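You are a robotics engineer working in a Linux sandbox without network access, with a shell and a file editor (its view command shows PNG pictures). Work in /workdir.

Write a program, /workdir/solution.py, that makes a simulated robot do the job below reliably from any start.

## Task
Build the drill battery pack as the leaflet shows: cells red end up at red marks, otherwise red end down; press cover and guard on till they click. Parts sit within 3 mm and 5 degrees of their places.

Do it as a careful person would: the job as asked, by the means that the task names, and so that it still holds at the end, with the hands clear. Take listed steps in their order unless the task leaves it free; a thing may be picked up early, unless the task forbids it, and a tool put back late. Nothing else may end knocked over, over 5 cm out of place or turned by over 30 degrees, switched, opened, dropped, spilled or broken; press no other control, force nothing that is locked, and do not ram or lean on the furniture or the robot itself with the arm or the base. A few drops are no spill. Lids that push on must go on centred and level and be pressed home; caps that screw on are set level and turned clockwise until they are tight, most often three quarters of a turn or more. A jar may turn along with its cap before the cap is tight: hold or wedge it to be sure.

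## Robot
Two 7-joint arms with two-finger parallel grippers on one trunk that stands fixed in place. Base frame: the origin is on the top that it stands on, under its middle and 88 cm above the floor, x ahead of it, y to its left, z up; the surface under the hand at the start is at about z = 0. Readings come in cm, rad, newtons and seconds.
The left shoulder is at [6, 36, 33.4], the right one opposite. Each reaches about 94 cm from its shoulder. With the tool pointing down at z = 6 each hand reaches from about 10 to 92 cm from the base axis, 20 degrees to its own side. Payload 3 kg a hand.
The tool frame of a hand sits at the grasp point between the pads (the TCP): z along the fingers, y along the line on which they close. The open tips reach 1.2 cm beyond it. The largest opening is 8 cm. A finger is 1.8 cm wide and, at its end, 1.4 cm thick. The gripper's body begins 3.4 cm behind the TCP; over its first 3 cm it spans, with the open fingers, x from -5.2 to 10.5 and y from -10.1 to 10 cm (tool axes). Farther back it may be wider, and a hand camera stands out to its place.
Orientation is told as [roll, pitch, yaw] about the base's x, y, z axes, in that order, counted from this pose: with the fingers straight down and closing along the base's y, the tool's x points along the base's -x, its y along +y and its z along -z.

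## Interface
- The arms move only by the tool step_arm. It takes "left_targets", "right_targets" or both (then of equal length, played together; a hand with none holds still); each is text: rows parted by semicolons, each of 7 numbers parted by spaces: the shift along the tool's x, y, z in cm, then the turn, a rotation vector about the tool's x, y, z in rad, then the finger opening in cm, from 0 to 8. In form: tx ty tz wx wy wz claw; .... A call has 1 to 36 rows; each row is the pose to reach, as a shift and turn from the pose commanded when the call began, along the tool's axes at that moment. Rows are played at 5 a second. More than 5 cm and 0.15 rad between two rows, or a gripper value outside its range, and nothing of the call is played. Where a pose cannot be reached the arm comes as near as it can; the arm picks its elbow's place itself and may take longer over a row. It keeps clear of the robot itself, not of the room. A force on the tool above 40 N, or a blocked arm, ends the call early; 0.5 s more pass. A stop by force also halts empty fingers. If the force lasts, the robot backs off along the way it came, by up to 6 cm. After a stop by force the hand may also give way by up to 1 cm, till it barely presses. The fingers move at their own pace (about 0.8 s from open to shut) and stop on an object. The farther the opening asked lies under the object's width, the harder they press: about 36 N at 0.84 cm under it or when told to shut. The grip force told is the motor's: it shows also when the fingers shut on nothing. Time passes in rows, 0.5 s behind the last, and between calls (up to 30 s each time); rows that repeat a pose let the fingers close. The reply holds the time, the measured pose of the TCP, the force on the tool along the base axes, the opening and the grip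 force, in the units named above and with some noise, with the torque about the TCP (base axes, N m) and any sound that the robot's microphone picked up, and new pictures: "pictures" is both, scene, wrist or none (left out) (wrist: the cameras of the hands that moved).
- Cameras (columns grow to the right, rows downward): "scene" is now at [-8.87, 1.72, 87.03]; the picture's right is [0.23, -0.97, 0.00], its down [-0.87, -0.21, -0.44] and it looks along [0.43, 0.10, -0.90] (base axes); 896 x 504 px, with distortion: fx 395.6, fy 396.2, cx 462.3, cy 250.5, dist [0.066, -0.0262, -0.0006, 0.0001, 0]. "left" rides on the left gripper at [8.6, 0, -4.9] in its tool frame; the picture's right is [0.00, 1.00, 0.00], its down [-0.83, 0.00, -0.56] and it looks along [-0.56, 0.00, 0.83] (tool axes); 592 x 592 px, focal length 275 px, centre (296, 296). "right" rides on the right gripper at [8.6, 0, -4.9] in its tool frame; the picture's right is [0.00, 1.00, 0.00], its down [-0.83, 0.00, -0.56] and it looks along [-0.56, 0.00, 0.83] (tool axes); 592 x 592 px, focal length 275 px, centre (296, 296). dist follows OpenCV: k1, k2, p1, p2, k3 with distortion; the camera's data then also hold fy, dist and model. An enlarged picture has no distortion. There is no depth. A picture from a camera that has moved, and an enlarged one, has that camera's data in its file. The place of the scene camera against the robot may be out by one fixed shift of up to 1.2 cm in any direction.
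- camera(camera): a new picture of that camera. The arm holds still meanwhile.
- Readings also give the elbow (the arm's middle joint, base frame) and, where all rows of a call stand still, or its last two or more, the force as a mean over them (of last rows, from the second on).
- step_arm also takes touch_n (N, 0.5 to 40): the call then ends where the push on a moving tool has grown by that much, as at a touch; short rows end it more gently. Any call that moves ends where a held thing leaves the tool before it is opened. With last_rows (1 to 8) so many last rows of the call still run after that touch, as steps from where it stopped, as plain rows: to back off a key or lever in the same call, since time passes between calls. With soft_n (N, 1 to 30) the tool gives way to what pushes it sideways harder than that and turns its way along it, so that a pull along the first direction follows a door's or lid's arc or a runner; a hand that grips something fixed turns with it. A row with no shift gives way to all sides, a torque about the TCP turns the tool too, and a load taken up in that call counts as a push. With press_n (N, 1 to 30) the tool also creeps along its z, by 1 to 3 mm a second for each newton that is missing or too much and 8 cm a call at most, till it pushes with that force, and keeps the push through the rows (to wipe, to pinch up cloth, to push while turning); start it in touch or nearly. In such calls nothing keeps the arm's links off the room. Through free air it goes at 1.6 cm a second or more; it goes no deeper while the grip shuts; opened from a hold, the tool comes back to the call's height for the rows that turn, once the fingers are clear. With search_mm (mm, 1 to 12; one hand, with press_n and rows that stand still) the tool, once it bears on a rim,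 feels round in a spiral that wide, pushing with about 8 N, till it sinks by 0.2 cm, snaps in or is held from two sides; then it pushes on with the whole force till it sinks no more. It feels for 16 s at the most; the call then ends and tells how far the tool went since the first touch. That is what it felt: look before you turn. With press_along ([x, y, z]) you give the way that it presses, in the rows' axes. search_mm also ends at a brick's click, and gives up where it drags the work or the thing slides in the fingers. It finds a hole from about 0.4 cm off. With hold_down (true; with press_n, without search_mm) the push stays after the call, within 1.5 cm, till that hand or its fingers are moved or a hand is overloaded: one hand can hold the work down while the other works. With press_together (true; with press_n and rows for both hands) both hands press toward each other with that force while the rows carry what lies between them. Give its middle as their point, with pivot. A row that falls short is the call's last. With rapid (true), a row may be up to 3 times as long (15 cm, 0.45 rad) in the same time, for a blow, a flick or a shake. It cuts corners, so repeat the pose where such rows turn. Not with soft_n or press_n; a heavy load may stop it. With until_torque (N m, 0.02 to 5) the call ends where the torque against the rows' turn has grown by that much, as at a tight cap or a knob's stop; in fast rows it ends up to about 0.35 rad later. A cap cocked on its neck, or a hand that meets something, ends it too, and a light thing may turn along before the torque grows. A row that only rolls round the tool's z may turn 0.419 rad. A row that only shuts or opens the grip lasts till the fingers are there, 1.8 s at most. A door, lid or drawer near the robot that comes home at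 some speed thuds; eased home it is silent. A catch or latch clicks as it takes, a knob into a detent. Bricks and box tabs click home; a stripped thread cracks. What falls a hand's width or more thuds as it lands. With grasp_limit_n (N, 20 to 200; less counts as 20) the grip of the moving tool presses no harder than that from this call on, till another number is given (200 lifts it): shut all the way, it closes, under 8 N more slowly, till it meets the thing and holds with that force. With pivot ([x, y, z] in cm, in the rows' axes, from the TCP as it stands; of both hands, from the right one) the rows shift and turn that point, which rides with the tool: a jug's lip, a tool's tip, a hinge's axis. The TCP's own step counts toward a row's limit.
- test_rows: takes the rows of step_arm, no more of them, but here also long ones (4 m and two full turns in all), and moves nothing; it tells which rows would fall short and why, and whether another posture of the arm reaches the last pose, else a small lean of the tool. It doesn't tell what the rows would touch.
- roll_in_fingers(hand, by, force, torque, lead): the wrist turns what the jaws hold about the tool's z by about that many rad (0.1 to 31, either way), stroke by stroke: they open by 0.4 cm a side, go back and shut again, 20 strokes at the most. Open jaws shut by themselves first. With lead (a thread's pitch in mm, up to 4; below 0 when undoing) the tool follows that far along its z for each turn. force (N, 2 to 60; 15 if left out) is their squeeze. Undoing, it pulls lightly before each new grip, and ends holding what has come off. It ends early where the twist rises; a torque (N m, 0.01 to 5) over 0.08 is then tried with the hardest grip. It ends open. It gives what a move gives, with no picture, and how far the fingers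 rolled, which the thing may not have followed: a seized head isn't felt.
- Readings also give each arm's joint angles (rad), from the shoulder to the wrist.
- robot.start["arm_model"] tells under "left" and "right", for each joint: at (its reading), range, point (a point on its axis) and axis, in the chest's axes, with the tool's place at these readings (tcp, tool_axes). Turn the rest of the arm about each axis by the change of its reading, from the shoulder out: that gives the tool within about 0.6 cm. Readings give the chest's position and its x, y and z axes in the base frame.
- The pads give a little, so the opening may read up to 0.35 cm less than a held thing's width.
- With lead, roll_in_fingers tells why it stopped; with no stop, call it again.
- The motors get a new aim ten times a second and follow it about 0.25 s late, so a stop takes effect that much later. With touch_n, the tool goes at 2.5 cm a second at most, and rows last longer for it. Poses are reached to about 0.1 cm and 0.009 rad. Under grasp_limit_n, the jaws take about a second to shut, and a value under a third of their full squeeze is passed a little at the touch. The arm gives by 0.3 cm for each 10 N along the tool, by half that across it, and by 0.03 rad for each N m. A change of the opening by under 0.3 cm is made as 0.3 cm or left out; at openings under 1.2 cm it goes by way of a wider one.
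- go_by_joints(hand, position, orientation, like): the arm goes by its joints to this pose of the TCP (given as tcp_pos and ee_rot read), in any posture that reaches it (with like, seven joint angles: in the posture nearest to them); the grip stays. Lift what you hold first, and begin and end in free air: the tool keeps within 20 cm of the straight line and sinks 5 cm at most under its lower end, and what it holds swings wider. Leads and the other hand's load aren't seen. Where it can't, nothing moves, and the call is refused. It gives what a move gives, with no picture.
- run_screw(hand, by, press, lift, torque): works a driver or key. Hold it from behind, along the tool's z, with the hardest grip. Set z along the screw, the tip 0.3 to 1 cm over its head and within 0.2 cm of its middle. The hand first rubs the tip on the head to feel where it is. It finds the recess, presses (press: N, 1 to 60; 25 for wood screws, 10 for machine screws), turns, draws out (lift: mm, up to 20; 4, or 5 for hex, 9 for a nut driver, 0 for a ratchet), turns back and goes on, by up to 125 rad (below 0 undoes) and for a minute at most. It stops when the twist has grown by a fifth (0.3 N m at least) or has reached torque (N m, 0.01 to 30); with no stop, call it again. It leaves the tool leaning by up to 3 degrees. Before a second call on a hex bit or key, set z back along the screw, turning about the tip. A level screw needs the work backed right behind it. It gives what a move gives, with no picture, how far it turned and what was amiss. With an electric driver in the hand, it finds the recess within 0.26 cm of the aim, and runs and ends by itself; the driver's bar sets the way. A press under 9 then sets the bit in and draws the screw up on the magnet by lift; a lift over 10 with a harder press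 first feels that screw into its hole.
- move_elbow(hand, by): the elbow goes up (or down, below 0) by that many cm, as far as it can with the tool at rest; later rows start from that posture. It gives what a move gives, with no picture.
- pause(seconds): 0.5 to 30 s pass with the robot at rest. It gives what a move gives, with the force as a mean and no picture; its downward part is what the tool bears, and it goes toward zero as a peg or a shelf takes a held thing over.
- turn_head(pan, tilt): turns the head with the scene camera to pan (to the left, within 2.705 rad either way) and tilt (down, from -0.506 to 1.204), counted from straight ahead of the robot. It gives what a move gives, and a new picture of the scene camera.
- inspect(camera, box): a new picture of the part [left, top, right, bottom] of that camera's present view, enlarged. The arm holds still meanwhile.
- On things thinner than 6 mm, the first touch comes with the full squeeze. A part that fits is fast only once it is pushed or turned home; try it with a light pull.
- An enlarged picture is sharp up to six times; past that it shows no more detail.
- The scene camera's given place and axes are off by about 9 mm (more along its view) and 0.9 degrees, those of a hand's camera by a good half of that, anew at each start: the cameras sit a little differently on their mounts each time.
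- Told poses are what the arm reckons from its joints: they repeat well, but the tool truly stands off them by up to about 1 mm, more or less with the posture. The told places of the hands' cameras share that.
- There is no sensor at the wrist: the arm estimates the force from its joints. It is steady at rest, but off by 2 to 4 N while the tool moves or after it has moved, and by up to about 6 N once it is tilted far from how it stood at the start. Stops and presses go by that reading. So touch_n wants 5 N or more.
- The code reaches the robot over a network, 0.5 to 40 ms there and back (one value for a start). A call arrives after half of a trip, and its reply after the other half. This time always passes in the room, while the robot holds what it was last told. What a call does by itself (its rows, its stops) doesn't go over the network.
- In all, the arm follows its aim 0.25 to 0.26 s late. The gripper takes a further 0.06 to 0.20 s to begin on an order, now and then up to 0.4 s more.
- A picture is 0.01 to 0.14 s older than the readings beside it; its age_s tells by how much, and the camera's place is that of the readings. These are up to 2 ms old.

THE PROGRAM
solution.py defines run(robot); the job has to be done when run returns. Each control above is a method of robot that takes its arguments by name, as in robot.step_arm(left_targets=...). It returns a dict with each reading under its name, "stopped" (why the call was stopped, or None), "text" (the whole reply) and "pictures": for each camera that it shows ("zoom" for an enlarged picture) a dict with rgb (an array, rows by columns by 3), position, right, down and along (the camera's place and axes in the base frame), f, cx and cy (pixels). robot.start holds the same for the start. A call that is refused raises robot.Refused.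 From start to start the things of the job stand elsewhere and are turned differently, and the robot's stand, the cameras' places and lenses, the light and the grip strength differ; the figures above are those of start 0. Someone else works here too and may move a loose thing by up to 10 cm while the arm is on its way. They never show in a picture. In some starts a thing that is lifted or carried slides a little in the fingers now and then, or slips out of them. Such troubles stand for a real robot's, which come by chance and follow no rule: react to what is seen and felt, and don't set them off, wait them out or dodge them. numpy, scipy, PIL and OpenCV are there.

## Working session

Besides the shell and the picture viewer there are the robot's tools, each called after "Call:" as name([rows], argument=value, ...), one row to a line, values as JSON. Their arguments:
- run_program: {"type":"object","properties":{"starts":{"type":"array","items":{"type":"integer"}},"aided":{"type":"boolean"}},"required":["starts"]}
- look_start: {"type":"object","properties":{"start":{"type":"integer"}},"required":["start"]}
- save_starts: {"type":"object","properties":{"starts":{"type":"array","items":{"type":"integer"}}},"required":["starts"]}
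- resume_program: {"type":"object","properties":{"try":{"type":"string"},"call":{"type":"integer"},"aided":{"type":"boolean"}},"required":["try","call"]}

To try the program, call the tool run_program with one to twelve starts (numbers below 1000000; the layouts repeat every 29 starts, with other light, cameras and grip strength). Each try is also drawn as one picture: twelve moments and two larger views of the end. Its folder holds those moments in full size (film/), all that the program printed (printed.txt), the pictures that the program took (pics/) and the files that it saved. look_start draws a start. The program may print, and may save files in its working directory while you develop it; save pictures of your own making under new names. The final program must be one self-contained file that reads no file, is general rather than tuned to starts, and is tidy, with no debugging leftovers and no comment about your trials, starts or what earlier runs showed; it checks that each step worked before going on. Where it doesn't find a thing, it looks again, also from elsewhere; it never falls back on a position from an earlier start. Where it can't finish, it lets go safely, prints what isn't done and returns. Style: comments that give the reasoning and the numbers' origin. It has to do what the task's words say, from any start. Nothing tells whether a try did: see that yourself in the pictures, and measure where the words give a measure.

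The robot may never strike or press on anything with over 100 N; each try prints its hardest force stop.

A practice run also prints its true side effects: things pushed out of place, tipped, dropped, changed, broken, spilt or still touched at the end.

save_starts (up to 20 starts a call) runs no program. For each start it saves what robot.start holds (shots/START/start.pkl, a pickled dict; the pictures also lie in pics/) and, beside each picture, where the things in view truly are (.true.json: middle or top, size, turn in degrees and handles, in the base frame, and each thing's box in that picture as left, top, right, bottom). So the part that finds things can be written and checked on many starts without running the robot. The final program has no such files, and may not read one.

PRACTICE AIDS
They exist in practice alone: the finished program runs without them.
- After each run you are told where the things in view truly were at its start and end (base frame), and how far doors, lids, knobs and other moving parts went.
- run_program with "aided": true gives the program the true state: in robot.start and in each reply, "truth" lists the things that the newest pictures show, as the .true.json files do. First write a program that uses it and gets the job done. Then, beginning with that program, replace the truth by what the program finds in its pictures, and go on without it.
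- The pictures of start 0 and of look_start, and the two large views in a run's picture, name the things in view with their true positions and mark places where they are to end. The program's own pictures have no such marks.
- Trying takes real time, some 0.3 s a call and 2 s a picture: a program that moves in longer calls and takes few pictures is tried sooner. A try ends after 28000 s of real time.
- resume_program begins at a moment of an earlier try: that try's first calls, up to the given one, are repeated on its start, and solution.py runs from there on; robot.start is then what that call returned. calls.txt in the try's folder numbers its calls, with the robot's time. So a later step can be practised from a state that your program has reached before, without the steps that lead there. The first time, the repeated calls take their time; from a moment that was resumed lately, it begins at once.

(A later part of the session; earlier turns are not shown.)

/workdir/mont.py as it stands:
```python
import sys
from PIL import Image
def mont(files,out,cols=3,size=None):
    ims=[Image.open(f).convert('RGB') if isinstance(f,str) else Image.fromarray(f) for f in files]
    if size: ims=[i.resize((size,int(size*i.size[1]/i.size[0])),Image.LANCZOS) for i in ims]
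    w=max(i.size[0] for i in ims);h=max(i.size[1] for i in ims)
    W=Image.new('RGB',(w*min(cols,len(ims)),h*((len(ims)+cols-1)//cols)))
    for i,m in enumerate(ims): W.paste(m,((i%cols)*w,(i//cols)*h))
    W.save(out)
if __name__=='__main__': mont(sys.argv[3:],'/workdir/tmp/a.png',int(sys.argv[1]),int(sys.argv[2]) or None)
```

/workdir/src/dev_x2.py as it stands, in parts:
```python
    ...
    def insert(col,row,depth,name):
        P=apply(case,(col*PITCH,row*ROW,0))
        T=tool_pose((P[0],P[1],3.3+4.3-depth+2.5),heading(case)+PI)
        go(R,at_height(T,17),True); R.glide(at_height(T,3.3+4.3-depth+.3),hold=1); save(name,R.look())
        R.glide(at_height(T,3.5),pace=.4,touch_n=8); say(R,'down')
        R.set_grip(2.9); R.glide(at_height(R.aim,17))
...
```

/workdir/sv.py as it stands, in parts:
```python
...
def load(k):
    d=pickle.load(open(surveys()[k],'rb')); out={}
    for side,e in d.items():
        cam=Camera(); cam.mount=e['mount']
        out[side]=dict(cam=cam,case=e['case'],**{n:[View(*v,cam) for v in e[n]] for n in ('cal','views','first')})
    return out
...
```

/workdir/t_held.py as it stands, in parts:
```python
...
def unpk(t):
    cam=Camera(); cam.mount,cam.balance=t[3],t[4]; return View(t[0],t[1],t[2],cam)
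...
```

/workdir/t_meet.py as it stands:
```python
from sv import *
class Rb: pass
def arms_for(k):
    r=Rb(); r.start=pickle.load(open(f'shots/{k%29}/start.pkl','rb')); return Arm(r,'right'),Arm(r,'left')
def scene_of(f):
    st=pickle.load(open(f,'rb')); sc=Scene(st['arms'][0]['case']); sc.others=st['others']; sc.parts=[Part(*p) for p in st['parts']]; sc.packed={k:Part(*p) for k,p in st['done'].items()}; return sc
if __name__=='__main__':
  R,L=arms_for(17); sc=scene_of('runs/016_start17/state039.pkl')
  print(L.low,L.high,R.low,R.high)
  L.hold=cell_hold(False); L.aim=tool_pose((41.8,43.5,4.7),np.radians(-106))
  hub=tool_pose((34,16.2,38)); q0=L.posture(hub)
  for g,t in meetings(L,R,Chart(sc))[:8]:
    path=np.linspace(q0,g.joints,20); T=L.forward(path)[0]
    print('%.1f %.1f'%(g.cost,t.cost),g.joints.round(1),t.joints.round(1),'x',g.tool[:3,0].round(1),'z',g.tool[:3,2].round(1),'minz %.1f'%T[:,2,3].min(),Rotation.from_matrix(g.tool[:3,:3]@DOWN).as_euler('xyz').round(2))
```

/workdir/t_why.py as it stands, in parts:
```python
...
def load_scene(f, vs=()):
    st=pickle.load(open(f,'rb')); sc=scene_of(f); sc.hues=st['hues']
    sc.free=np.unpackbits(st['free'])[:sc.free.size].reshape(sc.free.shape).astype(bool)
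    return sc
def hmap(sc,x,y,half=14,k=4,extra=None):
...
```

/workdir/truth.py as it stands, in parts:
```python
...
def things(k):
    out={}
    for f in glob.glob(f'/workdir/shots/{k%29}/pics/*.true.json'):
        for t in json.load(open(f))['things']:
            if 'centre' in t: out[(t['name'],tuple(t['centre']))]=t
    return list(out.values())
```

```bash
cd /workdir && cat src/f_job.py
```

```text
# ---------------------------------------------------------------- the job

# Heights of the parts' frames in the finished pack, over the case's top face.
SEATS = {'cell': 0.15, 'plate': 2.3, 'cover': -1.1, 'guard': 6.1}
# How far over its seat a part is measured in the hand: clear of the pack even if it has slid and tipped.
HOVERS = {'cell': 6, 'plate': 5, 'cover': 11, 'guard': 3}
# A part that stops higher than this over its seat has caught on a rim.
CAUGHT = {'cell': 0.5, 'plate': 0.35, 'cover': 0.9, 'guard': 0.9}
TOUCH = 8                           # N; the force reading wanders by up to 4 N while the tool moves
FAR_SIDE = 54                       # behind this x stand tall machines with levers, so swings stay short of it

# Where the hands look from: x and y from the case's middle, z, yaw, pitch. Close-ups of the case
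# from three sides calibrate the camera; wide views from both long sides of the board show the parts.
FIRST_LOOKS = {'left': [(38, 19, 28, 0, 0.4), (38, 5, 34, 0, 0.4), (38, 32, 38, 0, 0.4)],
               'right': [(36, 2, 30, 0, 0.3), (36, -15, 34, 0, 0.3), (36, 20, 34, 0, 0.3)]}
CLOSE_UPS = {'left': [(9, -5, 17, 0, 0.5), (6, -6, 20, -PI / 2, 0), (7, -3, 20, -PI, 0)],
             'right': [(6, -7, 14, 0, 0.6), (3.6, 0.4, 16, PI / 2, 0), (-0.8, 0, 16, PI, 0)]}
WIDE_VIEWS = {'left': [(13, 24, 34, -PI, 0.1), (10, 34, 38, -0.7 * PI, 0.2), (8, 28, 36, 0, 0.4), (1, 27, 46, 0, 0.45)],
              'right': [(13, 13, 30, PI, 0.1), (11.5, -5, 30, PI, 0), (10, -24, 30, PI, 0), (0, -22, 38, 0, 0.45),
                        (-2, 8, 38, 0, 0.45)]}
TOP_VIEW = (6, 0, 20, 0, 0.6)       # at this pitch the camera looks straight down


class Lost(Trouble):
    """A part is not where it was thought to be."""


class Job:
    def __init__(self, robot):
        self.robot = robot
        self.arms = self.right, self.left = Arm(robot, 'right'), Arm(robot, 'left')
        self.scene, self.red_up = None, {}              # red_up tells each pocket's mark, by (column, row)
        self.avoid = []                                 # grips that went wrong

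    def other(self, arm):
        return self.left if arm is self.right else self.right

    # -- getting about

    def glide(self, arm, *goals, **options):
        arrived = arm.glide(*goals, **options)
        self.check_load(arm)
        return arrived

    def check_load(self, arm):
        if arm.load and arm.opening < arm.hold.width - 0.7:
            part, arm.load = arm.load, None
            raise Lost(f'the {part.kind} slipped out of the {arm.side} hand')

    def outfit(self, arm):
        """Points on a hand and on its load, which may have slid, in the tool frame."""
        if not arm.load:
            return np.r_[HAND_POINTS, finger_points(arm.grip)]
        load = apply(arm.hold.frame, skin(arm.load.kind, 0.8))
        return np.r_[HAND_POINTS, finger_points(arm.hold.width), load + (0, 0, 1.5)]

    def swing_over(self, arm, goal, joints=None):
        """Lifts the hand and swings it above the goal at the lowest clear height; returns whether there is one."""
        other, points = self.other(arm), self.outfit(arm)
        chart = Chart(self.scene, [arm.load, other.load]) if self.scene else None
        beside = cKDTree(apply(other.tool, self.outfit(other)))
        refused = set()
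        for needed, height in product((4, 2), (16, 22, 30, 40)):
            start, end = (at_height(each, max(each[2, 3], height)) for each in (arm.aim, goal))
            first, last = arm.posture(start, arm.joints), arm.posture(end, joints)
            if first is None or last is None or height in refused:
                continue
            path = np.linspace(first, last, 3 + int(14 * abs(last - first).max()))
            tools = arm.forward(path)[0]
            swept = apply_all(tools, points)
            under_way = np.linalg.norm(tools[:, None, :2, 3] - tools[[0, -1], :2, 3], axis=2).min(1) > 12
            if (swept[under_way, :, 0] > FAR_SIDE).any():
                continue
            if chart and min(chart.room(swept).min(), chart.room(arm.link_points(path)).min() + 3) < needed:
                continue
            if beside.query(swept.reshape(-1, 3), distance_upper_bound=2)[0].min() < 2:
                continue
            arm.parked = False
            if start[2, 3] > arm.aim[2, 3] + 0.3 and not self.glide(arm, start, pace=4):
                raise Trouble(f'the {arm.side} hand was stopped on its way up')
            arrived = arm.swing(end, last)
            self.check_load(arm)
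            if arrived:
                return True
            if arrived is not None:
                raise Lost(f'the {arm.side} hand was stopped on its way')
            refused.add(height)
        return False

    def travel(self, arm, goal, joints=None):
        """Brings the hand above the goal. Where one swing would go too wide, it comes in close to the robot between two."""
        hub = tool_pose((34, 0.45 * arm.pivots[0, 1], 38))
        if not (self.swing_over(arm, goal, joints) or self.swing_over(arm, hub) and self.swing_over(arm, goal, joints)):
            raise Trouble(f'the {arm.side} hand has no clear way')

    def park(self, arm):
        """Takes an arm high up and out to its own side."""
        if not arm.parked:
            self.travel(arm, tool_pose((28, 1.55 * arm.pivots[0, 1], 48)))
            arm.parked = True

    # -- looking

    def visit(self, arm, spot, origin=(0, 0)):
        """Goes to a looking place; returns whether it could."""
        x, y, z, yaw, pitch = spot
        self.park(self.other(arm))
        try:
            self.travel(arm, tool_pose((origin[0] + x, origin[1] + y, z), yaw, pitch))
        except Trouble:
            return False
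        return True

    def calibrate(self, arm):
        """Finds the case, and from it the camera's mount and white balance. Returns the wide views taken.

        The close-ups give the mount's place. Its roll shows best in the wide views, which lie far apart.
        """
        for spot in FIRST_LOOKS[arm.side]:
            if arm.case is None and self.visit(arm, spot):
                first = arm.look()
                arm.case = find_case(first, (spot[0] - 6, spot[1]), 30)
        if arm.case is None:
            raise Trouble('the case is nowhere to be seen')
        sightings, misses = [], []

        def sight(view):
            rough = find_case(view, arm.case[:2, 3], 10)
            if rough is not None:
                seen, share = fit_part([view], 'case', rough, [1, 1, 1, 0.1, 0.1, 0.1], (0.5, 0.25, 0.12, 0.08))
                if share > 0.7:
                    sightings.append((view, inverse(view.frame) @ seen))
                    arm.case, miss = calibrate(arm.camera, sightings)
                    misses.append(miss)
            return view

        sight(first)
        close = [sight(arm.look(apply(arm.case, block((-9, 9), (-5, 5), (0, 0), 20))))
                 for spot in CLOSE_UPS[arm.side] if self.visit(arm, spot, arm.case[:2, 3])]
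        wide = [first] + [sight(view) for view in self.look_around(arm)]
        if len(close) < 2 or len(sightings) < 4 or misses[-1] > 0.12:
            raise Trouble(f'the {arm.side} camera could not be calibrated')
        colours = mark_colours(close, arm.case)
        self.red_up = {pocket: green < 0.6 * red for pocket, (red, green, _) in colours.items()}
        white = np.median([colour for pocket, colour in colours.items() if not self.red_up[pocket]], axis=0)
        arm.camera.balance = np.float32(white.mean() / white)
        return wide

    def look_around(self, arm, lift=0):
        return [arm.look() for x, y, z, yaw, pitch in WIDE_VIEWS[arm.side]
                if self.visit(arm, (x, y, z + lift, yaw, pitch), arm.case[:2, 3])]

    def survey(self):
        """The first look at everything. The start pictures count too."""
        views = [arm.view(self.robot.start['pictures'][arm.side]) for arm in self.arms
                 if length(arm.tool[:3, 3] - self.robot.start[arm.side + '_tcp_pos']) < 0.01]
        for arm in self.arms:                           # straight back, away from the machines
            if arm.aim[0, 3] > 40:
                arm.glide(shift(x=38 - arm.aim[0, 3]) @ arm.aim, pace=4)
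        for arm in (self.left, self.right):
            views += self.calibrate(arm)
        self.scene = Scene(self.right.case)
        self.find_parts(views, [])

    def find_parts(self, views, known):
        """Finds the loose parts anew, other than the known ones; returns whether none is missing."""
        scene = self.scene
        scene.parts = list(known)
        for kind, count in COUNTS.items():
            scene.find(views, kind, count - sum(part.kind == kind for part in [*scene.packed.values(), *known]))
        scene.carve(views)
        return len(scene.parts) + len(scene.packed) == sum(COUNTS.values())

    def check_cells(self):
        """Sees from above which pockets are filled rightly, and returns the cells that are upside down."""
        arm, wrong = self.right, []
        if not self.visit(arm, TOP_VIEW, arm.case[:2, 3]):
            raise Trouble('the case cannot be looked into')
        views = [arm.look(apply(arm.case, block((-9, 9), (-5, 5), (0, 3), 20)))]
        for pocket, red_up in self.red_up.items():
            seat = self.seats(pocket)[0]
            upright = shift(*seat[:3, 3])
            # Each end shows its colour in a ring between its contact and its rim.
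            green, red = (shown(views, apply(upright, ring((radius + CELL_R) / 2, CELL_HALF)), colour) > 0.55
                          for radius, colour in zip(CONTACT_R, ('green', 'red')))
            self.scene.packed.pop(pocket, None)
            if red if red_up else green:
                self.scene.packed[pocket] = Part('cell', seat)
            elif red or green:
                wrong.append(Part('cell', seat @ turn(x=PI)))
        return wrong

    def look_again(self, lift):
        """A new survey, by the second arm too if the first one's views do not show all parts."""
        wrong = [] if 'plate' in self.scene.packed else self.check_cells()
        views = []
        for arm in self.arms:
            views += self.look_around(arm, lift)
            if self.find_parts(views, wrong):
                break

    def find_held(self, viewer, holder):
        """Measures where the holder's part sits in its fingers, for it may have slid and tipped."""
        kind, tool, held = holder.load.kind, holder.tool, holder.hold.frame
        points = apply(tool @ held, skin(kind, 0.8))
        view = viewer.look(np.r_[points + 1, points - (1, 1, 2)])
        reaches = (0.6, 0.3, 0.15, 0.08)
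        # Pads that hold it well leave it free only to move along their faces.
        best = fit_part([view], kind, tool @ held, [0.5, 0.08, 0.5, 0.01, 0.2, 0.01], reaches, tool[:3, :3])
        for sag, across, pivot, along in product((0, 0.15, -0.15), (0, 0.7, -0.7), (0, 0.25, -0.25), (0, 0.7, 1.4)):
            if best[1] < 0.75:
                guess = tool @ turn(x=sag, y=pivot) @ shift(across, 0, along) @ held
                fit = fit_part([view], kind, guess, [0.5, 0.3, 0.5, 0.1, 0.2, 0.03], reaches, tool[:3, :3])
                best = max(best, fit, key=lambda each: each[1])
        if best[1] < 0.5:
            raise Trouble(f'the {kind} cannot be made out in the {holder.side} hand')
        holder.hold = holder.hold._replace(frame=inverse(tool) @ best[0])

    # -- taking and leaving

    def pick(self, part, stand):
        """Looks at a part from just above, in case it has been moved, and takes it."""
        arm, hold = stand.arm, stand.hold
        self.park(self.other(arm))
        self.travel(arm, shift(z=6) @ stand.tool, stand.joints)
        arm.grip = hold.width + hold.gap
        if not arm.glide(shift(z=6) @ stand.tool, hold=1):
            raise Trouble(f'the {arm.side} hand did not get above the {part.kind}')
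        view = arm.look()
        frame, share = self.scene.refit(view, part)
        if share < 0.5 or length(frame[:3, 3] - part.frame[:3, 3]) > 0.9:
            raise Lost(f'the {part.kind} is not where it was')
        taken = frame @ inverse(part.frame) @ stand.tool @ hold.frame
        part.frame = frame
        self.scene.carve([view])
        stand = best_stand(arm, hold, [taken], arm.grip, Chart(self.scene))
        if not stand.arm or not arm.can_glide(shift(z=5) @ stand.tool, stand.tool):
            raise Trouble(f'there is no room to take the {part.kind} this way')
        if not arm.glide(shift(z=5) @ stand.tool, stand.tool, pace=1, hold=1, touch_n=TOUCH):
            raise Lost(f'the {arm.side} hand touched something on its way to the {part.kind}')
        self.grasp(arm, part, hold)

    def grasp(self, arm, part, hold):
        arm.set_grip(0)
        if part.kind == 'guard' and abs(arm.opening - hold.width) > 0.22:
            # Its sides differ by only 0.4, so the fingers tell better than a picture which they have.
            hold = hold._replace(frame=hold.frame @ turn(z=PI / 2), width=2 * sum(GUARD_HALF) - hold.width)
        if not -0.4 < arm.opening - hold.width < 0.2:
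            arm.set_grip(hold.width + hold.gap)
            raise Lost(f'the {arm.side} hand did not get hold of the {part.kind}')
        arm.load, arm.hold = part, hold

    def let_go(self, arm, retreat, gap):
        part, arm.load = arm.load, None
        part.frame = arm.tool @ arm.hold.frame
        arm.set_grip(arm.hold.width + gap)
        if not arm.glide(retreat, pace=2):
            raise Lost(f'the {arm.side} hand did not get clear of the {part.kind}')

    def hand_over(self, giver):
        """Passes a cell to the other hand, which takes it by its free end."""
        taker, part = self.other(giver), giver.load
        for give, take in meetings(giver, taker, Chart(self.scene, [part]))[:8]:
            try:
                self.park(taker)
                self.travel(giver, give.tool, give.joints)
                self.travel(taker, take.tool @ shift(z=-7), take.joints)
                break
            except Lost:
                raise
            except Trouble:
                continue
        else:
            raise Trouble('the hands cannot meet')
        taker.grip = take.hold.width + take.hold.gap
        if not (self.glide(giver, give.tool) and taker.glide(take.tool @ shift(z=-5), hold=1)):
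            raise Trouble('the hands did not meet')
        planned = give.tool @ giver.hold.frame
        self.find_held(taker, giver)
        tool = giver.tool @ giver.hold.frame @ inverse(planned) @ take.tool
        try:
            if not taker.glide(tool @ shift(z=-3), tool, pace=0.6, hold=1, touch_n=TOUCH):
                raise Trouble('the taking hand touched something')
            self.grasp(taker, part, take.hold)
        except Trouble:
            taker.glide(tool @ shift(z=-7))
            raise
        self.let_go(giver, giver.aim @ shift(z=-7), WIDE)
        self.park(giver)

    def bring_above(self, arm, goals, hover):
        """Carries the load over the best of the goals and returns the tool's pose for setting it there."""
        kind, chart = arm.load.kind, Chart(self.scene, [arm.load])
        trim = arm.case @ inverse(self.scene.case)      # each arm has its own small errors of place

        def plan(frames):
            # The last 0.3 cm are left to touch, so fingertips that come a little low are no obstacle.
            stand = best_stand(arm, arm.hold, shift(z=0.3) @ frames, arm.hold.width + NARROW / 2, chart)
            if not stand.arm:
                raise Trouble(f'the {arm.side} hand has no room to set the {kind} down')
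            return stand._replace(tool=shift(z=-0.3) @ stand.tool)

        self.park(self.other(arm))
        stand = plan(np.array(goals))
        self.travel(arm, shift(z=hover) @ stand.tool, stand.joints)
        for _ in range(3):                              # a part that hangs loosely tips again when it is righted
            above = shift(z=hover) @ trim @ stand.tool
            if not self.glide(arm, at_height(above, max(arm.aim[2, 3], above[2, 3])), above):
                raise Trouble(f'the {arm.side} hand did not get the {kind} above its place')
            self.find_held(arm, arm)
            last, stand = stand, plan((stand.tool @ stand.hold.frame)[None])
            if length(between(last.tool, stand.tool) * (1, 1, 1, 8, 8, 8)) < 0.6:
                return trim @ stand.tool
        raise Trouble(f'the {kind} does not stay put in the {arm.side} hand')

    def lower(self, arm, tool):
        """Lowers the load to a pose of the tool, or until it touches; returns how far above it stopped."""
        self.glide(arm, at_height(tool, arm.aim[2, 3] - 0.5), shift(z=-0.15) @ tool, pace=0.45, touch_n=TOUCH)
        return arm.tool[2, 3] - tool[2, 3]

    def set_aside(self, arm, goals):
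        """Stands the load on bare wood."""
        if self.lower(arm, self.bring_above(arm, goals, 5)) > 0.5:
            raise Trouble(f'the {arm.load.kind} met something before it stood')
        self.let_go(arm, shift(z=5) @ arm.aim, WIDE)

    def seats(self, step):
        """The poses of a part that finish a step."""
        case = self.scene.case
        if step in self.red_up:
            column, row = step
            return spun(case @ shift(column * PITCH, row * ROW, SEATS['cell']) @ turn(x=0 if self.red_up[step] else PI), 4)
        if step == 'guard':
            return spun(case @ shift(TOWER_X, 0, SEATS[step]), 2)
        return [case @ shift(z=SEATS[step])]

    def fit_in(self, arm, step):
        """Lowers the load into its seat by touch, feeling for the way in where it catches."""
        part, clicks = arm.load, arm.clicks
        for _ in range(3):
            tool = self.bring_above(arm, self.seats(step), HOVERS[part.kind])
            if self.lower(arm, tool) > CAUGHT[part.kind]:
                arm.push(10, 3, search_mm=3)
                self.check_load(arm)
            if arm.tool[2, 3] - tool[2, 3] < CAUGHT[part.kind]:
                break
        else:
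            raise Trouble(f'the {part.kind} does not go in')
        if step in ('cover', 'guard') and not self.press_home(arm, clicks):
            print(f'The {step} has not clicked.')
        self.let_go(arm, at_height(arm.aim, max(16, arm.aim[2, 3] + 6)), NARROW)
        if part.kind != 'cell':                         # the cells are looked at together
            self.confirm(arm, part)
        self.scene.parts.remove(part)
        self.scene.packed[step] = Part(part.kind, self.seats(step)[0])

    def press_home(self, arm, clicks):
        """Presses harder and harder until there is one more click than so many; returns whether there is."""
        for force in (12, 16, 20, 24, 27, 30, 30):
            if arm.clicks == clicks:
                arm.push(force, 8)
        if arm.clicks == clicks:                        # 30 N is the most to be asked for; each further mm adds 3 N
            arm.glide(shift(z=-0.25) @ arm.aim, pace=0.05, hold=3)
        arm.push(3, 8)                                  # else the hand would spring down when it lets go
        return arm.clicks > clicks

    def confirm(self, arm, part):
        """Looks whether a part that has been let go sits at its place."""
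        seat = arm.case @ inverse(self.scene.case) @ self.seats(part.kind)[0]
        frame, share = fit_part([arm.look()], part.kind, seat, [0.3, 0.3, 0.1, 0.03, 0.03, 0.05], (0.6, 0.3, 0.15, 0.1))
        log('  confirm %.2f' % share, between(seat, frame))

    # -- the steps

    def fetch(self, part, pick, place):
        self.avoid.append((pick.arm.side, pick.tool))
        self.pick(part, pick)
        if place.arm is not pick.arm:
            self.hand_over(pick.arm)
        self.avoid.pop()

    def do(self, step):
        """Puts one part into the pack; a part that cannot get there as it lies is first set down better."""
        kind = 'cell' if step in self.red_up else step
        for _ in range(3):
            parts = [part for part in self.scene.parts if part.kind == kind]
            if not parts:
                raise Lost(f'there is no {kind} to be seen')
            parts = [part for part in parts if self.scene.inside(JIG, part.frame[:3, 3], -1)] or parts  # those are in the way
            # The guard is too small to show its lean in the fingers, so it is only taken from level.
            leaning = kind == 'guard' and parts[0].frame[2, 2] < 0.997
            route = None if leaning else best_route(self.arms, self.scene, parts, self.seats(step), self.avoid)
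            if route:
                self.fetch(*route)
                return self.fit_in(route[2].arm, step)
            spots = free_spots(self.scene, parts[0])
            route = best_route(self.arms, self.scene, parts, spots, self.avoid)
            if not route:
                raise Lost(f'no hand can take the {kind}')
            self.fetch(*route)
            self.set_aside(route[2].arm, spots)
        raise Trouble(f'the {kind} cannot be brought to the pack')

    def steps_left(self):
        """The leaflet's steps that are not done: back row, front row, plate, cover, guard."""
        back = int(np.sign(self.scene.case[0, 1]))      # the row that is farther from the robot
        steps = [(column, row) for row in (back, -back) for column in range(-2, 3)] + ['plate', 'cover', 'guard']
        return [step for step in steps if step not in self.scene.packed]

    def build(self):
        """Works through the steps. After a trouble, what is held is put down and what is lost is looked for."""
        failures, lost = 0, False
        while self.steps_left() and failures < 6:
            try:
                for arm in self.arms:
                    if arm.load:
                        self.set_aside(arm, free_spots(self.scene, arm.load))
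                if lost:
                    self.look_again(2 * (failures - 1))
                    lost = False
                if self.steps_left()[0] == 'plate' and (self.check_cells() or self.steps_left()[0] != 'plate'):
                    raise Lost('a cell is not in its pocket as marked')
                self.do(self.steps_left()[0])
                failures = 0
            except (Trouble, self.robot.Refused) as trouble:
                failures, lost = failures + 1, lost or isinstance(trouble, Lost)
                print(f'Trouble: {trouble}.')

    def run(self):
        self.survey()
        self.build()
        for arm in self.arms:
            self.park(arm)
        print(f'Not done: {self.steps_left()}' if self.steps_left() else 'The pack is built.')


def run(robot):
    Job(robot).run()
```

```bash
cd /workdir && cat t_hard.py t_why.py tmp/l.py && python tmp/l.py
```

```text
# best pick of every hard part, per state
from t_why import *
exec(open('/workdir/src/f_job.py').read())
from t_plan import desc
def staged(f,kind):
    sc=load_scene(f)
    if kind=='cell':
        sc.parts=[p for p in sc.parts if p.kind!='cell' or not p.upright]
        sc.packed={(c,1):Part('cell',sc.case@shift(c*PITCH,ROW,.15)) for c in range(-2,3)}
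    else:
        order=['plate','cover','guard']; sc.parts=[p for p in sc.parts if p.kind in order[order.index(kind):]]
        sc.packed={k:Part(k,sc.case@shift(z=SEATS[k])) for k in order[:order.index(kind)]}
    return sc
if __name__=='__main__':
  for f in sys.argv[1:]:
    k=int(f.split('start')[1].split('/')[0]); arms=arms_for(k)
    for kind in ('cell','plate','cover','guard'):
        sc=staged(f,kind); ch=Chart(sc)
        for p in sc.parts:
          if p.kind==kind:
            c=[(s.cost+h.cost,s) for h in holds(p) for a in arms for s in [best_stand(a,h,alike(p),h.width+h.gap,ch)] if s.arm]
            c.sort(key=lambda e:e[0])
            if not c or c[0][0]>2.5: print(k%29,p.kind,p.frame[:3,3].round(1),'%.2f'%p.frame[2,2],len(c),[('%.1f'%x,desc(s),'%.1f'%s.hold.cost) for x,s in c[:2]])
# t_why.py state.pkl x y [views.pkl...] : why no hand can take the part near x,y ; draws height map
from t_meet import *
from t_held import unpk
def load_scene(f, vs=()):
    st=pickle.load(open(f,'rb')); sc=scene_of(f); sc.hues=st['hues']
    sc.free=np.unpackbits(st['free'])[:sc.free.size].reshape(sc.free.shape).astype(bool)
    return sc
def hmap(sc,x,y,half=14,k=4,extra=None):
    i,j=((np.array([x,y])-CORNER)/sc.GRAIN).astype(int); n=int(half/sc.GRAIN)
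    H=np.pad(sc.others,n)[i:i+2*n,j:j+2*n]
    im=cv2.applyColorMap(np.uint8(np.clip(H/20,0,1)*255),cv2.COLORMAP_JET)[:,:,::-1].copy(); im[H==0]=255
    im=cv2.resize(im,None,fx=k,fy=k,interpolation=cv2.INTER_NEAREST)
    def put(P,col):
        for p in P:
            u=((p[:2]-CORNER)/sc.GRAIN-(i-n,j-n)+.5)*k; cv2.circle(im,(int(u[1]),int(u[0])),1,col,-1)
    for p in sc.parts: put(apply(p.frame,skin(p.kind,.3)),(0,0,0))
    if extra is not None: put(extra,(255,0,255))
    return im[::-1,::-1].copy()
def why(sc,part,arms):
    ch=Chart(sc)
    for hold in holds(part):
        for arm in arms:
            tools=np.reshape(alike(part),(-1,4,4))@inverse(hold.frame)
            f=ch.room(apply_all(tools,finger_points(hold.width+hold.gap)),0); h=ch.room(apply_all(tools,HAND_POINTS))
            k=np.argmax(np.minimum(f,h)); j=arm.posture(tools[k])
            s=best_stand(arm,hold,alike(part),hold.width+hold.gap,ch)
            if hold.gap==WIDE or s.arm: print(arm.side[0],'z',tools[k][:3,2].round(2),'gap',hold.gap,'fing',f[k],'hand',h[k],'strain',None if j is None else round(float(arm.strain(j[None])[0]),1),'link',None if j is None else ch.room(arm.link_points(j[None]))[0],'cost %.1f'%s.cost)
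if __name__=='__main__':
    f=sys.argv[1]; x,y=map(float,sys.argv[2:4]); sc=load_scene(f); arms=arms_for(int(f.split('start')[1].split('/')[0]))
    part=min(sc.parts,key=lambda p:length(p.frame[:2,3]-(x,y)))
    if 'only' in sys.argv: sc.parts=[p for p in sc.parts if p.kind!='cell' or p is part]
    for v in sys.argv[4:]:
        if v.endswith('pkl'): sc.carve([unpk(e) for e in pickle.load(open(v,'rb'))])
    why(sc,part,arms)
    cv2.imwrite('tmp/a.png',hmap(sc,x,y)[:,:,::-1])
from truth import *
for k in range(29):
    T=things(k)
    cells=[t for t in T if t['name']=='pack cell']
    o={t['name']:t for t in T}
    f=lambda t:'(%.0f,%.0f,%.1f y%d t%d)'%(*t['centre'],t['yaw'],t['tilt'])
    loose=[t for t in cells if not (abs(t['centre'][0]-32.3)<.15 or abs(t['centre'][0]-38.5)<.15) or t['tilt'] not in (0,180)]
    print(k,len(cells),'P',f(o['link plate']) if 'link plate' in o else '','C',f(o['pack cover']) if 'pack cover' in o else '','G',f(o['contact guard']) if 'contact guard' in o else '','I%.0f'%o['tire inflator']['centre'][1] if 'tire inflator' in o else '',' '.join(f(t) for t in loose))
0 10 P (18,-5,3.0 y-19 t5) C (40,-9,4.5 y-94 t0) G (42,5,1.7 y141 t0) I10 (32,51,1.1 y177 t90) (47,39,1.1 y91 t90) (43,17,3.1 y23 t0)
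1 10 P (21,-15,3.2 y59 t0) C (39,-18,4.5 y-95 t0) G (21,29,1.7 y-88 t0) I5 (44,44,2.2 y-126 t0) (43,37,3.1 y66 t0) (41,16,3.1 y-123 t0)
2 10 P (22,-9,3.2 y-164 t0) C (37,-9,4.5 y-90 t0) G (24,41,1.7 y108 t0)  (29,45,3.1 y-98 t0) (47,46,1.1 y90 t90) (43,38,3.1 y-40 t0) (46,15,1.1 y89 t90)
3 10 P (23,-16,3.2 y88 t0) C (38,-6,4.5 y83 t0) G (44,14,1.3 y-65 t15)  (36,20,3.1 y-80 t0)
4 10 P (22,-11,3.2 y17 t0) C (37,-9,4.5 y-90 t0) G (35,18,1.7 y53 t0)  (29,35,3.1 y-135 t0) (29,28,3.1 y154 t0) (44,37,2.2 y171 t0) (37,13,3.1 y-93 t0)
5 10 P (23,-11,3.2 y-169 t0) C (37,-9,4.5 y-90 t0) G (45,45,1.2 y-77 t21) I10 (28,44,3.1 y72 t0) (43,40,3.1 y-98 t0) (41,17,3.1 y-155 t0)
6 10 P (20,-7,3.1 y87 t13) C (40,-11,4.5 y88 t0) G (43,21,1.7 y87 t0)  (29,46,3.1 y121 t0) (42,46,3.1 y-89 t0) (38,17,3.1 y5 t0)
7 10 P (20,-15,3.1 y158 t6) C (39,-18,4.5 y92 t0) G (24,17,1.7 y2 t0)  (46,20,1.1 y93 t90)
8 10 P (22,-16,3.2 y140 t0) C (37,-14,4.5 y-90 t0) G (28,-4,1.7 y-178 t0)  (29,46,1.1 y1 t90) (28,26,3.1 y23 t0) (39,44,2.2 y-10 t0) (47,37,1.1 y-90 t90) (37,13,3.1 y35 t0)
9 10 P (20,-11,3.2 y-122 t8) C (37,-9,4.5 y-90 t0) G (44,39,1.3 y-91 t27) I10 (38,52,1.1 y176 t90) (35,19,3.1 y-26 t0)
10 10 P (24,-12,3.2 y10 t0) C (40,-22,4.5 y96 t0) G (42,-8,1.7 y-86 t0)  (31,42,1.1 y-1 t90) (29,23,3.1 y93 t0) (29,18,3.1 y67 t0) (42,36,3.1 y53 t0) (42,31,3.1 y-115 t0) (46,14,1.1 y90 t90)
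11 10 P (24,-12,3.2 y-107 t0) C (37,-13,4.5 y98 t0) G (36,1,1.7 y-9 t0)  (34,47,1.1 y-3 t90) (29,30,3.1 y-122 t0) (36,12,3.1 y-56 t0)
12 10 P (20,-7,3.2 y-25 t0) C (37,-9,4.5 y-90 t0) G (36,19,1.7 y-110 t0) I10 (29,34,3.1 y-150 t0) (46,41,1.1 y-90 t90) (42,16,3.1 y-66 t0)
13 10 P (24,-12,3.2 y136 t0) C (37,-9,4.5 y-90 t0) G (43,17,1.7 y-65 t0) I10 (30,51,1.1 y0 t90) (37,52,1.1 y-1 t90) (44,41,2.2 y-47 t0)
14 10 P (19,-11,3.0 y-26 t5) C (37,-9,4.5 y-90 t0) G (20,30,1.6 y32 t24) I10 (29,49,2.2 y60 t0) (29,34,3.1 y131 t0) (36,49,2.2 y-100 t0) (46,42,1.1 y88 t90) (40,18,3.1 y-55 t0)
15 10 P (22,-8,3.2 y114 t0) C (36,-11,4.5 y-87 t0) G (23,28,1.7 y-75 t0)  (29,44,3.1 y1 t0) (46,42,1.1 y-91 t90) (36,14,3.1 y178 t0)
16 10 P (22,-16,3.2 y126 t0) C (37,-9,4.5 y-90 t0) G (23,0,1.7 y170 t0)  (30,49,2.2 y-75 t0) (40,16,3.1 y126 t0)
17 10 P (23,-8,3.2 y167 t0) C (37,-9,4.5 y-90 t0) G (37,6,1.7 y156 t0) I10 (28,46,3.1 y10 t0) (28,34,3.1 y33 t0) (29,30,3.1 y169 t0) (42,44,3.1 y-122 t0) (44,39,2.2 y143 t0) (36,16,3.1 y-68 t0)
18 10 P (24,-13,3.2 y54 t0) C (37,-14,4.5 y-90 t0) G (22,32,1.7 y-159 t0) I5 (29,40,3.1 y-148 t0) (29,28,3.1 y-17 t0) (42,40,3.1 y170 t0) (46,33,1.1 y90 t90) (41,11,3.1 y42 t0)
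19 10 P (22,-12,3.2 y119 t0) C (38,-5,4.5 y93 t0) G (22,37,1.7 y123 t0) I10 (37,52,1.1 y-178 t90) (44,39,2.2 y74 t0) (35,17,3.1 y-108 t0)
20 10 P (22,-10,3.2 y-34 t0) C (37,-9,4.5 y-90 t0) G (44,15,1.3 y-33 t15) I10 (29,36,3.1 y129 t0) (37,49,2.2 y109 t0) (46,41,1.1 y91 t90) (46,24,1.1 y-90 t90)
21 10 P (26,-9,3.2 y-90 t0) C (37,-9,4.5 y-90 t0) G (36,13,1.7 y-75 t0) I10 (29,46,3.1 y-27 t0) (28,26,3.1 y-114 t0) (37,49,2.2 y-168 t0)
22 10 P (24,-4,3.2 y33 t0) C (37,-9,4.5 y-90 t0) G (43,9,1.7 y60 t0)  (36,49,2.2 y142 t0) (35,17,3.1 y157 t0)
23 10 P (20,-11,3.1 y-140 t6) C (39,-6,4.5 y-78 t0) G (41,14,1.7 y110 t0)  (30,49,2.2 y-66 t0) (28,31,3.1 y84 t0) (36,49,2.2 y-134 t0) (44,21,2.2 y-39 t0)
24 10 P (22,-16,3.2 y-167 t0) C (39,-19,4.5 y103 t0) G (36,2,1.7 y140 t0)  (38,39,2.2 y-8 t0) (44,29,2.2 y-170 t0) (43,14,3.1 y-155 t0)
25 10 P (21,-11,3.2 y-132 t7) C (37,-9,4.5 y-90 t0) G (36,9,1.7 y-61 t0) I10 (37,49,2.2 y-85 t0)
26 10 P (22,-7,3.2 y-153 t0) C (37,-17,4.5 y101 t0) G (24,26,1.7 y68 t0) I10 (43,45,3.1 y-131 t0) (44,36,2.2 y-136 t0) (45,15,1.1 y-86 t90)
27 10 P (19,-8,3.0 y-43 t6) C (37,-9,4.5 y-90 t0) G (19,28,1.2 y86 t21) I10 (42,40,3.1 y-135 t0) (40,17,3.1 y3 t0)
28 10 P (19,-11,3.0 y33 t5) C (37,-9,4.5 y-90 t0) G (20,31,1.5 y29 t23) I10 (40,21,3.1 y-53 t0)
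```

```bash
cd /workdir && cat t_plan.py tmp/g1.py; ls tmp/st; ls runs | tail -30
```

```text
# offline planning of the whole job from a state pkl
from t_meet import *
exec(open('/workdir/src/f_job.py').read())
def desc(s):
    z=s.tool[:3,2]; return '%s c%.1f tilt%.2f yaw%.0f%s'%(s.arm.side[0].upper(),s.cost,np.arccos(-z[2]),np.degrees(np.arctan2(-s.tool[1,0],-s.tool[0,0])),'' if s.hold.gap==WIDE else ' narrow')
def plan_all(k,sc,thr=1.5):
    r=Rb(); r.start=pickle.load(open(f'shots/{k%29}/start.pkl','rb')); job=Job(r); job.scene=sc; arms=job.arms
    job.red_up={(c,r):(c%2==0)==(r<0) for r in (1,-1) for c in range(-2,3)}; t0=time.time(); txt=[]
    for step in job.steps_left():
        kind='cell' if step in job.red_up else step; goals=job.seats(step)
        for attempt in range(3):
            parts=[p for p in sc.parts if p.kind==kind]; t1=time.time()
            if not parts: txt.append('   NO '+kind); break
            r=best_route(arms,sc,parts,goals,[]) if kind!='guard' or parts[0].frame[2,2]>.997 else None; tag=''
            if r is None:
                r=best_route(arms,sc,parts,free_spots(sc,parts[0]),[]); tag='SPOT '
            if r is None: txt.append('   %s NO ROUTE %s'%(kind,[p.frame[:3,3].round(1) for p in parts])); break
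            part,pick,place=r; extra=''
            if pick.arm is not place.arm:
                pick.arm.hold=pick.hold; t2=time.time(); m=meetings(pick.arm,place.arm,Chart(sc)); extra=' meet %d %.1f %.1fs'%(len(m),m[0][0].cost+m[0][1].cost if m else -1,time.time()-t2)
            if tag or extra or pick.cost+place.cost+pick.hold.cost>thr: txt.append('   %s%s (%.0f,%.0f%s) %s -> %s%s [%.1fs]'%(tag,kind,*part.frame[:2,3],'' if part.upright else ' lying',desc(pick),desc(place),extra,time.time()-t1))
            part.frame=place.tool@place.hold.frame; place.arm.aim=place.tool
            if not tag: sc.parts.remove(part); sc.packed[step]=part; break
    print(k,'%.1fs'%(time.time()-t0)); print('\n'.join(txt))
if __name__=='__main__':
    for f in sys.argv[1:]:
        sc=scene_of(f); k=int(f.split('start')[1].split('/')[0])
        print([len(free_spots(sc,p)) for p in sc.parts[:4]])
        plan_all(k,sc,0 if len(sys.argv)<3 else 1.5)
import sys; sys.path.insert(0,'/workdir')
from t_hard import *
def whyg(f,kind='guard',near=None):
    k=int(f.split('start')[1].split('/')[0]); arms=arms_for(k); sc=staged(f,kind); ch=Chart(sc)
    p=min([p for p in sc.parts if p.kind==kind],key=lambda p:0 if near is None else length(p.frame[:2,3]-near)); print(k%29,p.frame.round(2)[:3])
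    for h in holds(p):
        if h.gap!=WIDE: continue
        t=np.array(alike(p))[:1]@inverse(h.frame); F=apply_all(t,finger_points(h.width+h.gap)); P=apply_all(t,HAND_POINTS)
        fr,hr=ch.room(F,0)[0],ch.room(P)[0]; gap=P[0,:,2]-ch.layers[0][ch.index(P[0])]; j=gap.argmin(); fg=F[0,:,2]-ch.layers[0][ch.index(F[0])]
        if gap[j]>-1 and fg.min()>-.3:
            st=[None if q is None else (round(float(a.strain(q[None])[0]),1),int(ch.room(a.link_points(q[None]))[0])) for a in arms for q in [a.posture(t[0])]]
            print('z',t[0,:3,2].round(2),'x',t[0,:3,0].round(2),'c%.1f'%h.cost,'f %d %.2f'%(fr,fg.min()),'h %d %.2f'%(hr,gap[j]),HAND_POINTS[j].round(1),P[0,j].round(1),st)
    return sc,p
if __name__=='__main__':
    for f in sys.argv[1:]: whyg(glob.glob(f'/workdir/runs/02*_start{f}/state*.pkl')[0])
start0
start2
start30
start32
start34
start35
start36
start37
start38
start39
start40
start42
start43
start48
start49
start51
start52
start55
start56
start57
014_start20
014_start27
014_start3
014_start7
014_start9
015_start17
016_start17
017_start17
018_start16
019_start16
020_start0
020_start2
021_start32
021_start37
021_start38
021_start39
021_start40
021_start42
021_start48
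021_start55
022_start30
022_start34
022_start35
022_start36
022_start43
022_start49
022_start51
022_start52
022_start56
022_start57
```

```bash
cd /workdir && cat t_meet.py t_held.py | head -60; cat > tmp/h1.py <<'E'
import sys; sys.path.insert(0,'/workdir')
from t_hard import *
ims=[]
for k,x,y in ((37,29,46),(42,30,51),(2,46,15),(55,45,15),(43,20,30),(51,43,9)):
    sc=load_scene(f'/workdir/tmp/st/start{k}/state.pkl'); ims.append(hmap(sc,x,y,14,3))
cv2.imwrite('/workdir/tmp/a.png',np.vstack([np.hstack(ims[:3]),np.hstack(ims[3:])])[:,:,::-1])
E
python tmp/h1.py
```

```text
from sv import *
class Rb: pass
def arms_for(k):
    r=Rb(); r.start=pickle.load(open(f'shots/{k%29}/start.pkl','rb')); return Arm(r,'right'),Arm(r,'left')
def scene_of(f):
    st=pickle.load(open(f,'rb')); sc=Scene(st['arms'][0]['case']); sc.others=st['others']; sc.parts=[Part(*p) for p in st['parts']]; sc.packed={k:Part(*p) for k,p in st['done'].items()}; return sc
if __name__=='__main__':
  R,L=arms_for(17); sc=scene_of('runs/016_start17/state039.pkl')
  print(L.low,L.high,R.low,R.high)
  L.hold=cell_hold(False); L.aim=tool_pose((41.8,43.5,4.7),np.radians(-106))
  hub=tool_pose((34,16.2,38)); q0=L.posture(hub)
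  for g,t in meetings(L,R,Chart(sc))[:8]:
    path=np.linspace(q0,g.joints,20); T=L.forward(path)[0]
    print('%.1f %.1f'%(g.cost,t.cost),g.joints.round(1),t.joints.round(1),'x',g.tool[:3,0].round(1),'z',g.tool[:3,2].round(1),'minz %.1f'%T[:,2,3].min(),Rotation.from_matrix(g.tool[:3,:3]@DOWN).as_euler('xyz').round(2))
from sv import *
def unpk(t):
    cam=Camera(); cam.mount,cam.balance=t[3],t[4]; return View(t[0],t[1],t[2],cam)
def held(f):
    v,kind,frame=pickle.load(open(f,'rb')); return unpk(v),kind,frame
if __name__=='__main__':
    v,kind,frame=held(sys.argv[1])
    im=draw(v,kind,frame,k=1.5)
    cv2.imwrite('tmp/a.png',im[...,::-1])
```

View /workdir/tmp/a.png

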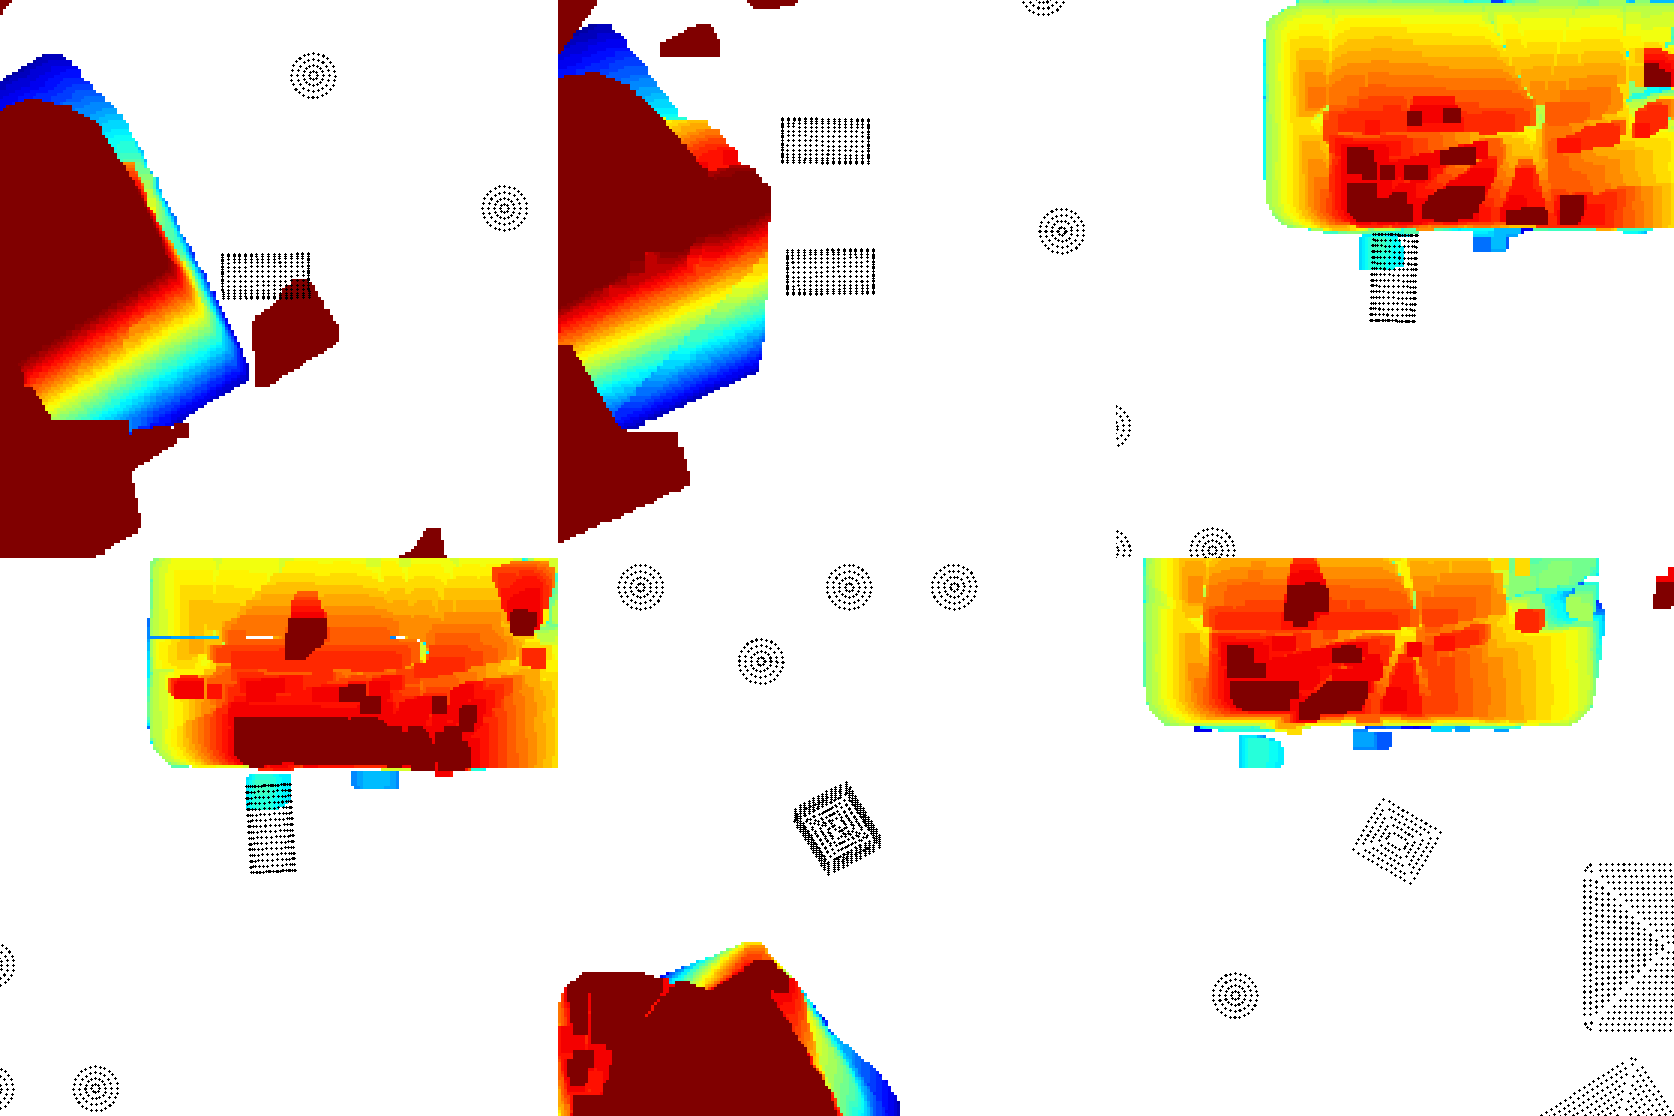

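```bash
cd /workdir && cat truth.py sv.py | head -50; python - <<'E'
from truth import *
from collections import defaultdict
D=defaultdict(list)
for k in range(29):
    for t in things(k):
        if t['name'] not in('pack cell',): D[t['name']].append((k,t))
for n,l in D.items():
    c=np.array([t['centre'] for k,t in l if 'centre' in t]); 
    print(n,len(l),c.min(0).round(0) if len(c) else '',c.max(0).round(0) if len(c) else '',l[0][1].get('size'))
E
```

```text
import json,glob,numpy as np
def things(k):
    out={}
    for f in glob.glob(f'/workdir/shots/{k%29}/pics/*.true.json'):
        for t in json.load(open(f))['things']:
            if 'centre' in t: out[(t['name'],tuple(t['centre']))]=t
    return list(out.values())
import pickle,glob,sys,time,os
exec(''.join(open(f).read() for f in sorted(glob.glob('/workdir/src/[a-e]_*.py'))))
from mont import mont
np.set_printoptions(precision=3,suppress=True,linewidth=200)
NOM=pose(CAMERA_PLACE,CAMERA_AXES)
def surveys():
    out={}
    for f in sorted(glob.glob('/workdir/runs/*/survey.pkl')):
        if int(f.split('/')[-2][:3])>=13: out[int(f.split('start')[-1].split('/')[0])]=f
    return out
def load(k):
    d=pickle.load(open(surveys()[k],'rb')); out={}
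    for side,e in d.items():
        cam=Camera(); cam.mount=e['mount']
        out[side]=dict(cam=cam,case=e['case'],**{n:[View(*v,cam) for v in e[n]] for n in ('cal','views','first')})
    return out
def draw(v,kind,frame,k=2,col=(0,255,255),im=None):
    if im is None: im=cv2.resize(v.raw,None,fx=k,fy=k,interpolation=cv2.INTER_CUBIC)
    for p,_,_ in outline_of(kind,apply(inverse(frame),v.frame[:3,3]),v.focal):
        for u in (v.project(apply(frame,p))+.5)*k:
            if abs(u).max()<1e4: cv2.circle(im,(int(u[0]),int(u[1])),1,col,-1)
    return im

def saved(run,name,mount=None):
    pic,tool,op,m=pickle.load(open(f'/workdir/runs/{run}/{name}.pkl','rb'))
    cam=Camera(); cam.mount=m if mount is None else mount
    return View(pic,tool,op,cam)
link plate 29 [ 18. -16.   3.] [26. -4.  3.] [15.4, 6.8, 4.5]
pack cover 29 [ 36. -22.   4.] [40. -5.  4.] [17.1, 8.3, 7.2]
contact guard 29 [19. -8.  1.] [45. 45.  2.] [3.4, 3.0, 1.5]
tire inflator air chuck 28 [54. -8. 14.] [54.  2. 14.] [2.5, 2.5, 3.6]
tire inflator plug 24 [70.  5. 20.] [70. 15. 20.] [2.8, 3.2, 3.4]
tire inflator 16 [54.  5.  8.] [54. 10.  8.] [22.0, 11.3, 16.3]
ball pressurizer cap 5 [65. 27. 23.] [65. 37. 23.] [8.6, 8.6, 1.8]
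hydraulic press ram 11 [57. 62. 27.] [57. 72. 27.] None
tire inflator start button 2 [48.  5.  5.] [48. 10.  5.] None
tire inflator pressure dial 1 [47. 16.  6.] [47. 16.  6.] None
```

```bash
cd /workdir && python - <<'E'
from t_held import *
vs=[unpk(e) for e in pickle.load(open(glob.glob('runs/021_start37/views*.pkl')[0],'rb'))]
print(len(vs),[v.tool[:3,3].round(0) for v in vs])
im=np.vstack([np.hstack([v.raw for v in vs[3:5]]),np.hstack([v.raw for v in vs[5:7]])])
cv2.imwrite('tmp/a.png',im[...,::-1])
E
```

```text
13 [array([59.,  4., 28.]), array([39., 53., 28.]), array([38., 19., 28.]), array([41., 32., 34.]), array([38., 42., 38.]), array([36., 36., 36.]), array([29., 35., 46.]), array([36.,  2., 30.]), array([41., 21., 30.]), array([39.,  3., 30.]), array([ 38., -16.,  30.]), array([ 28., -14.,  38.]), array([26., 16., 38.])]
```

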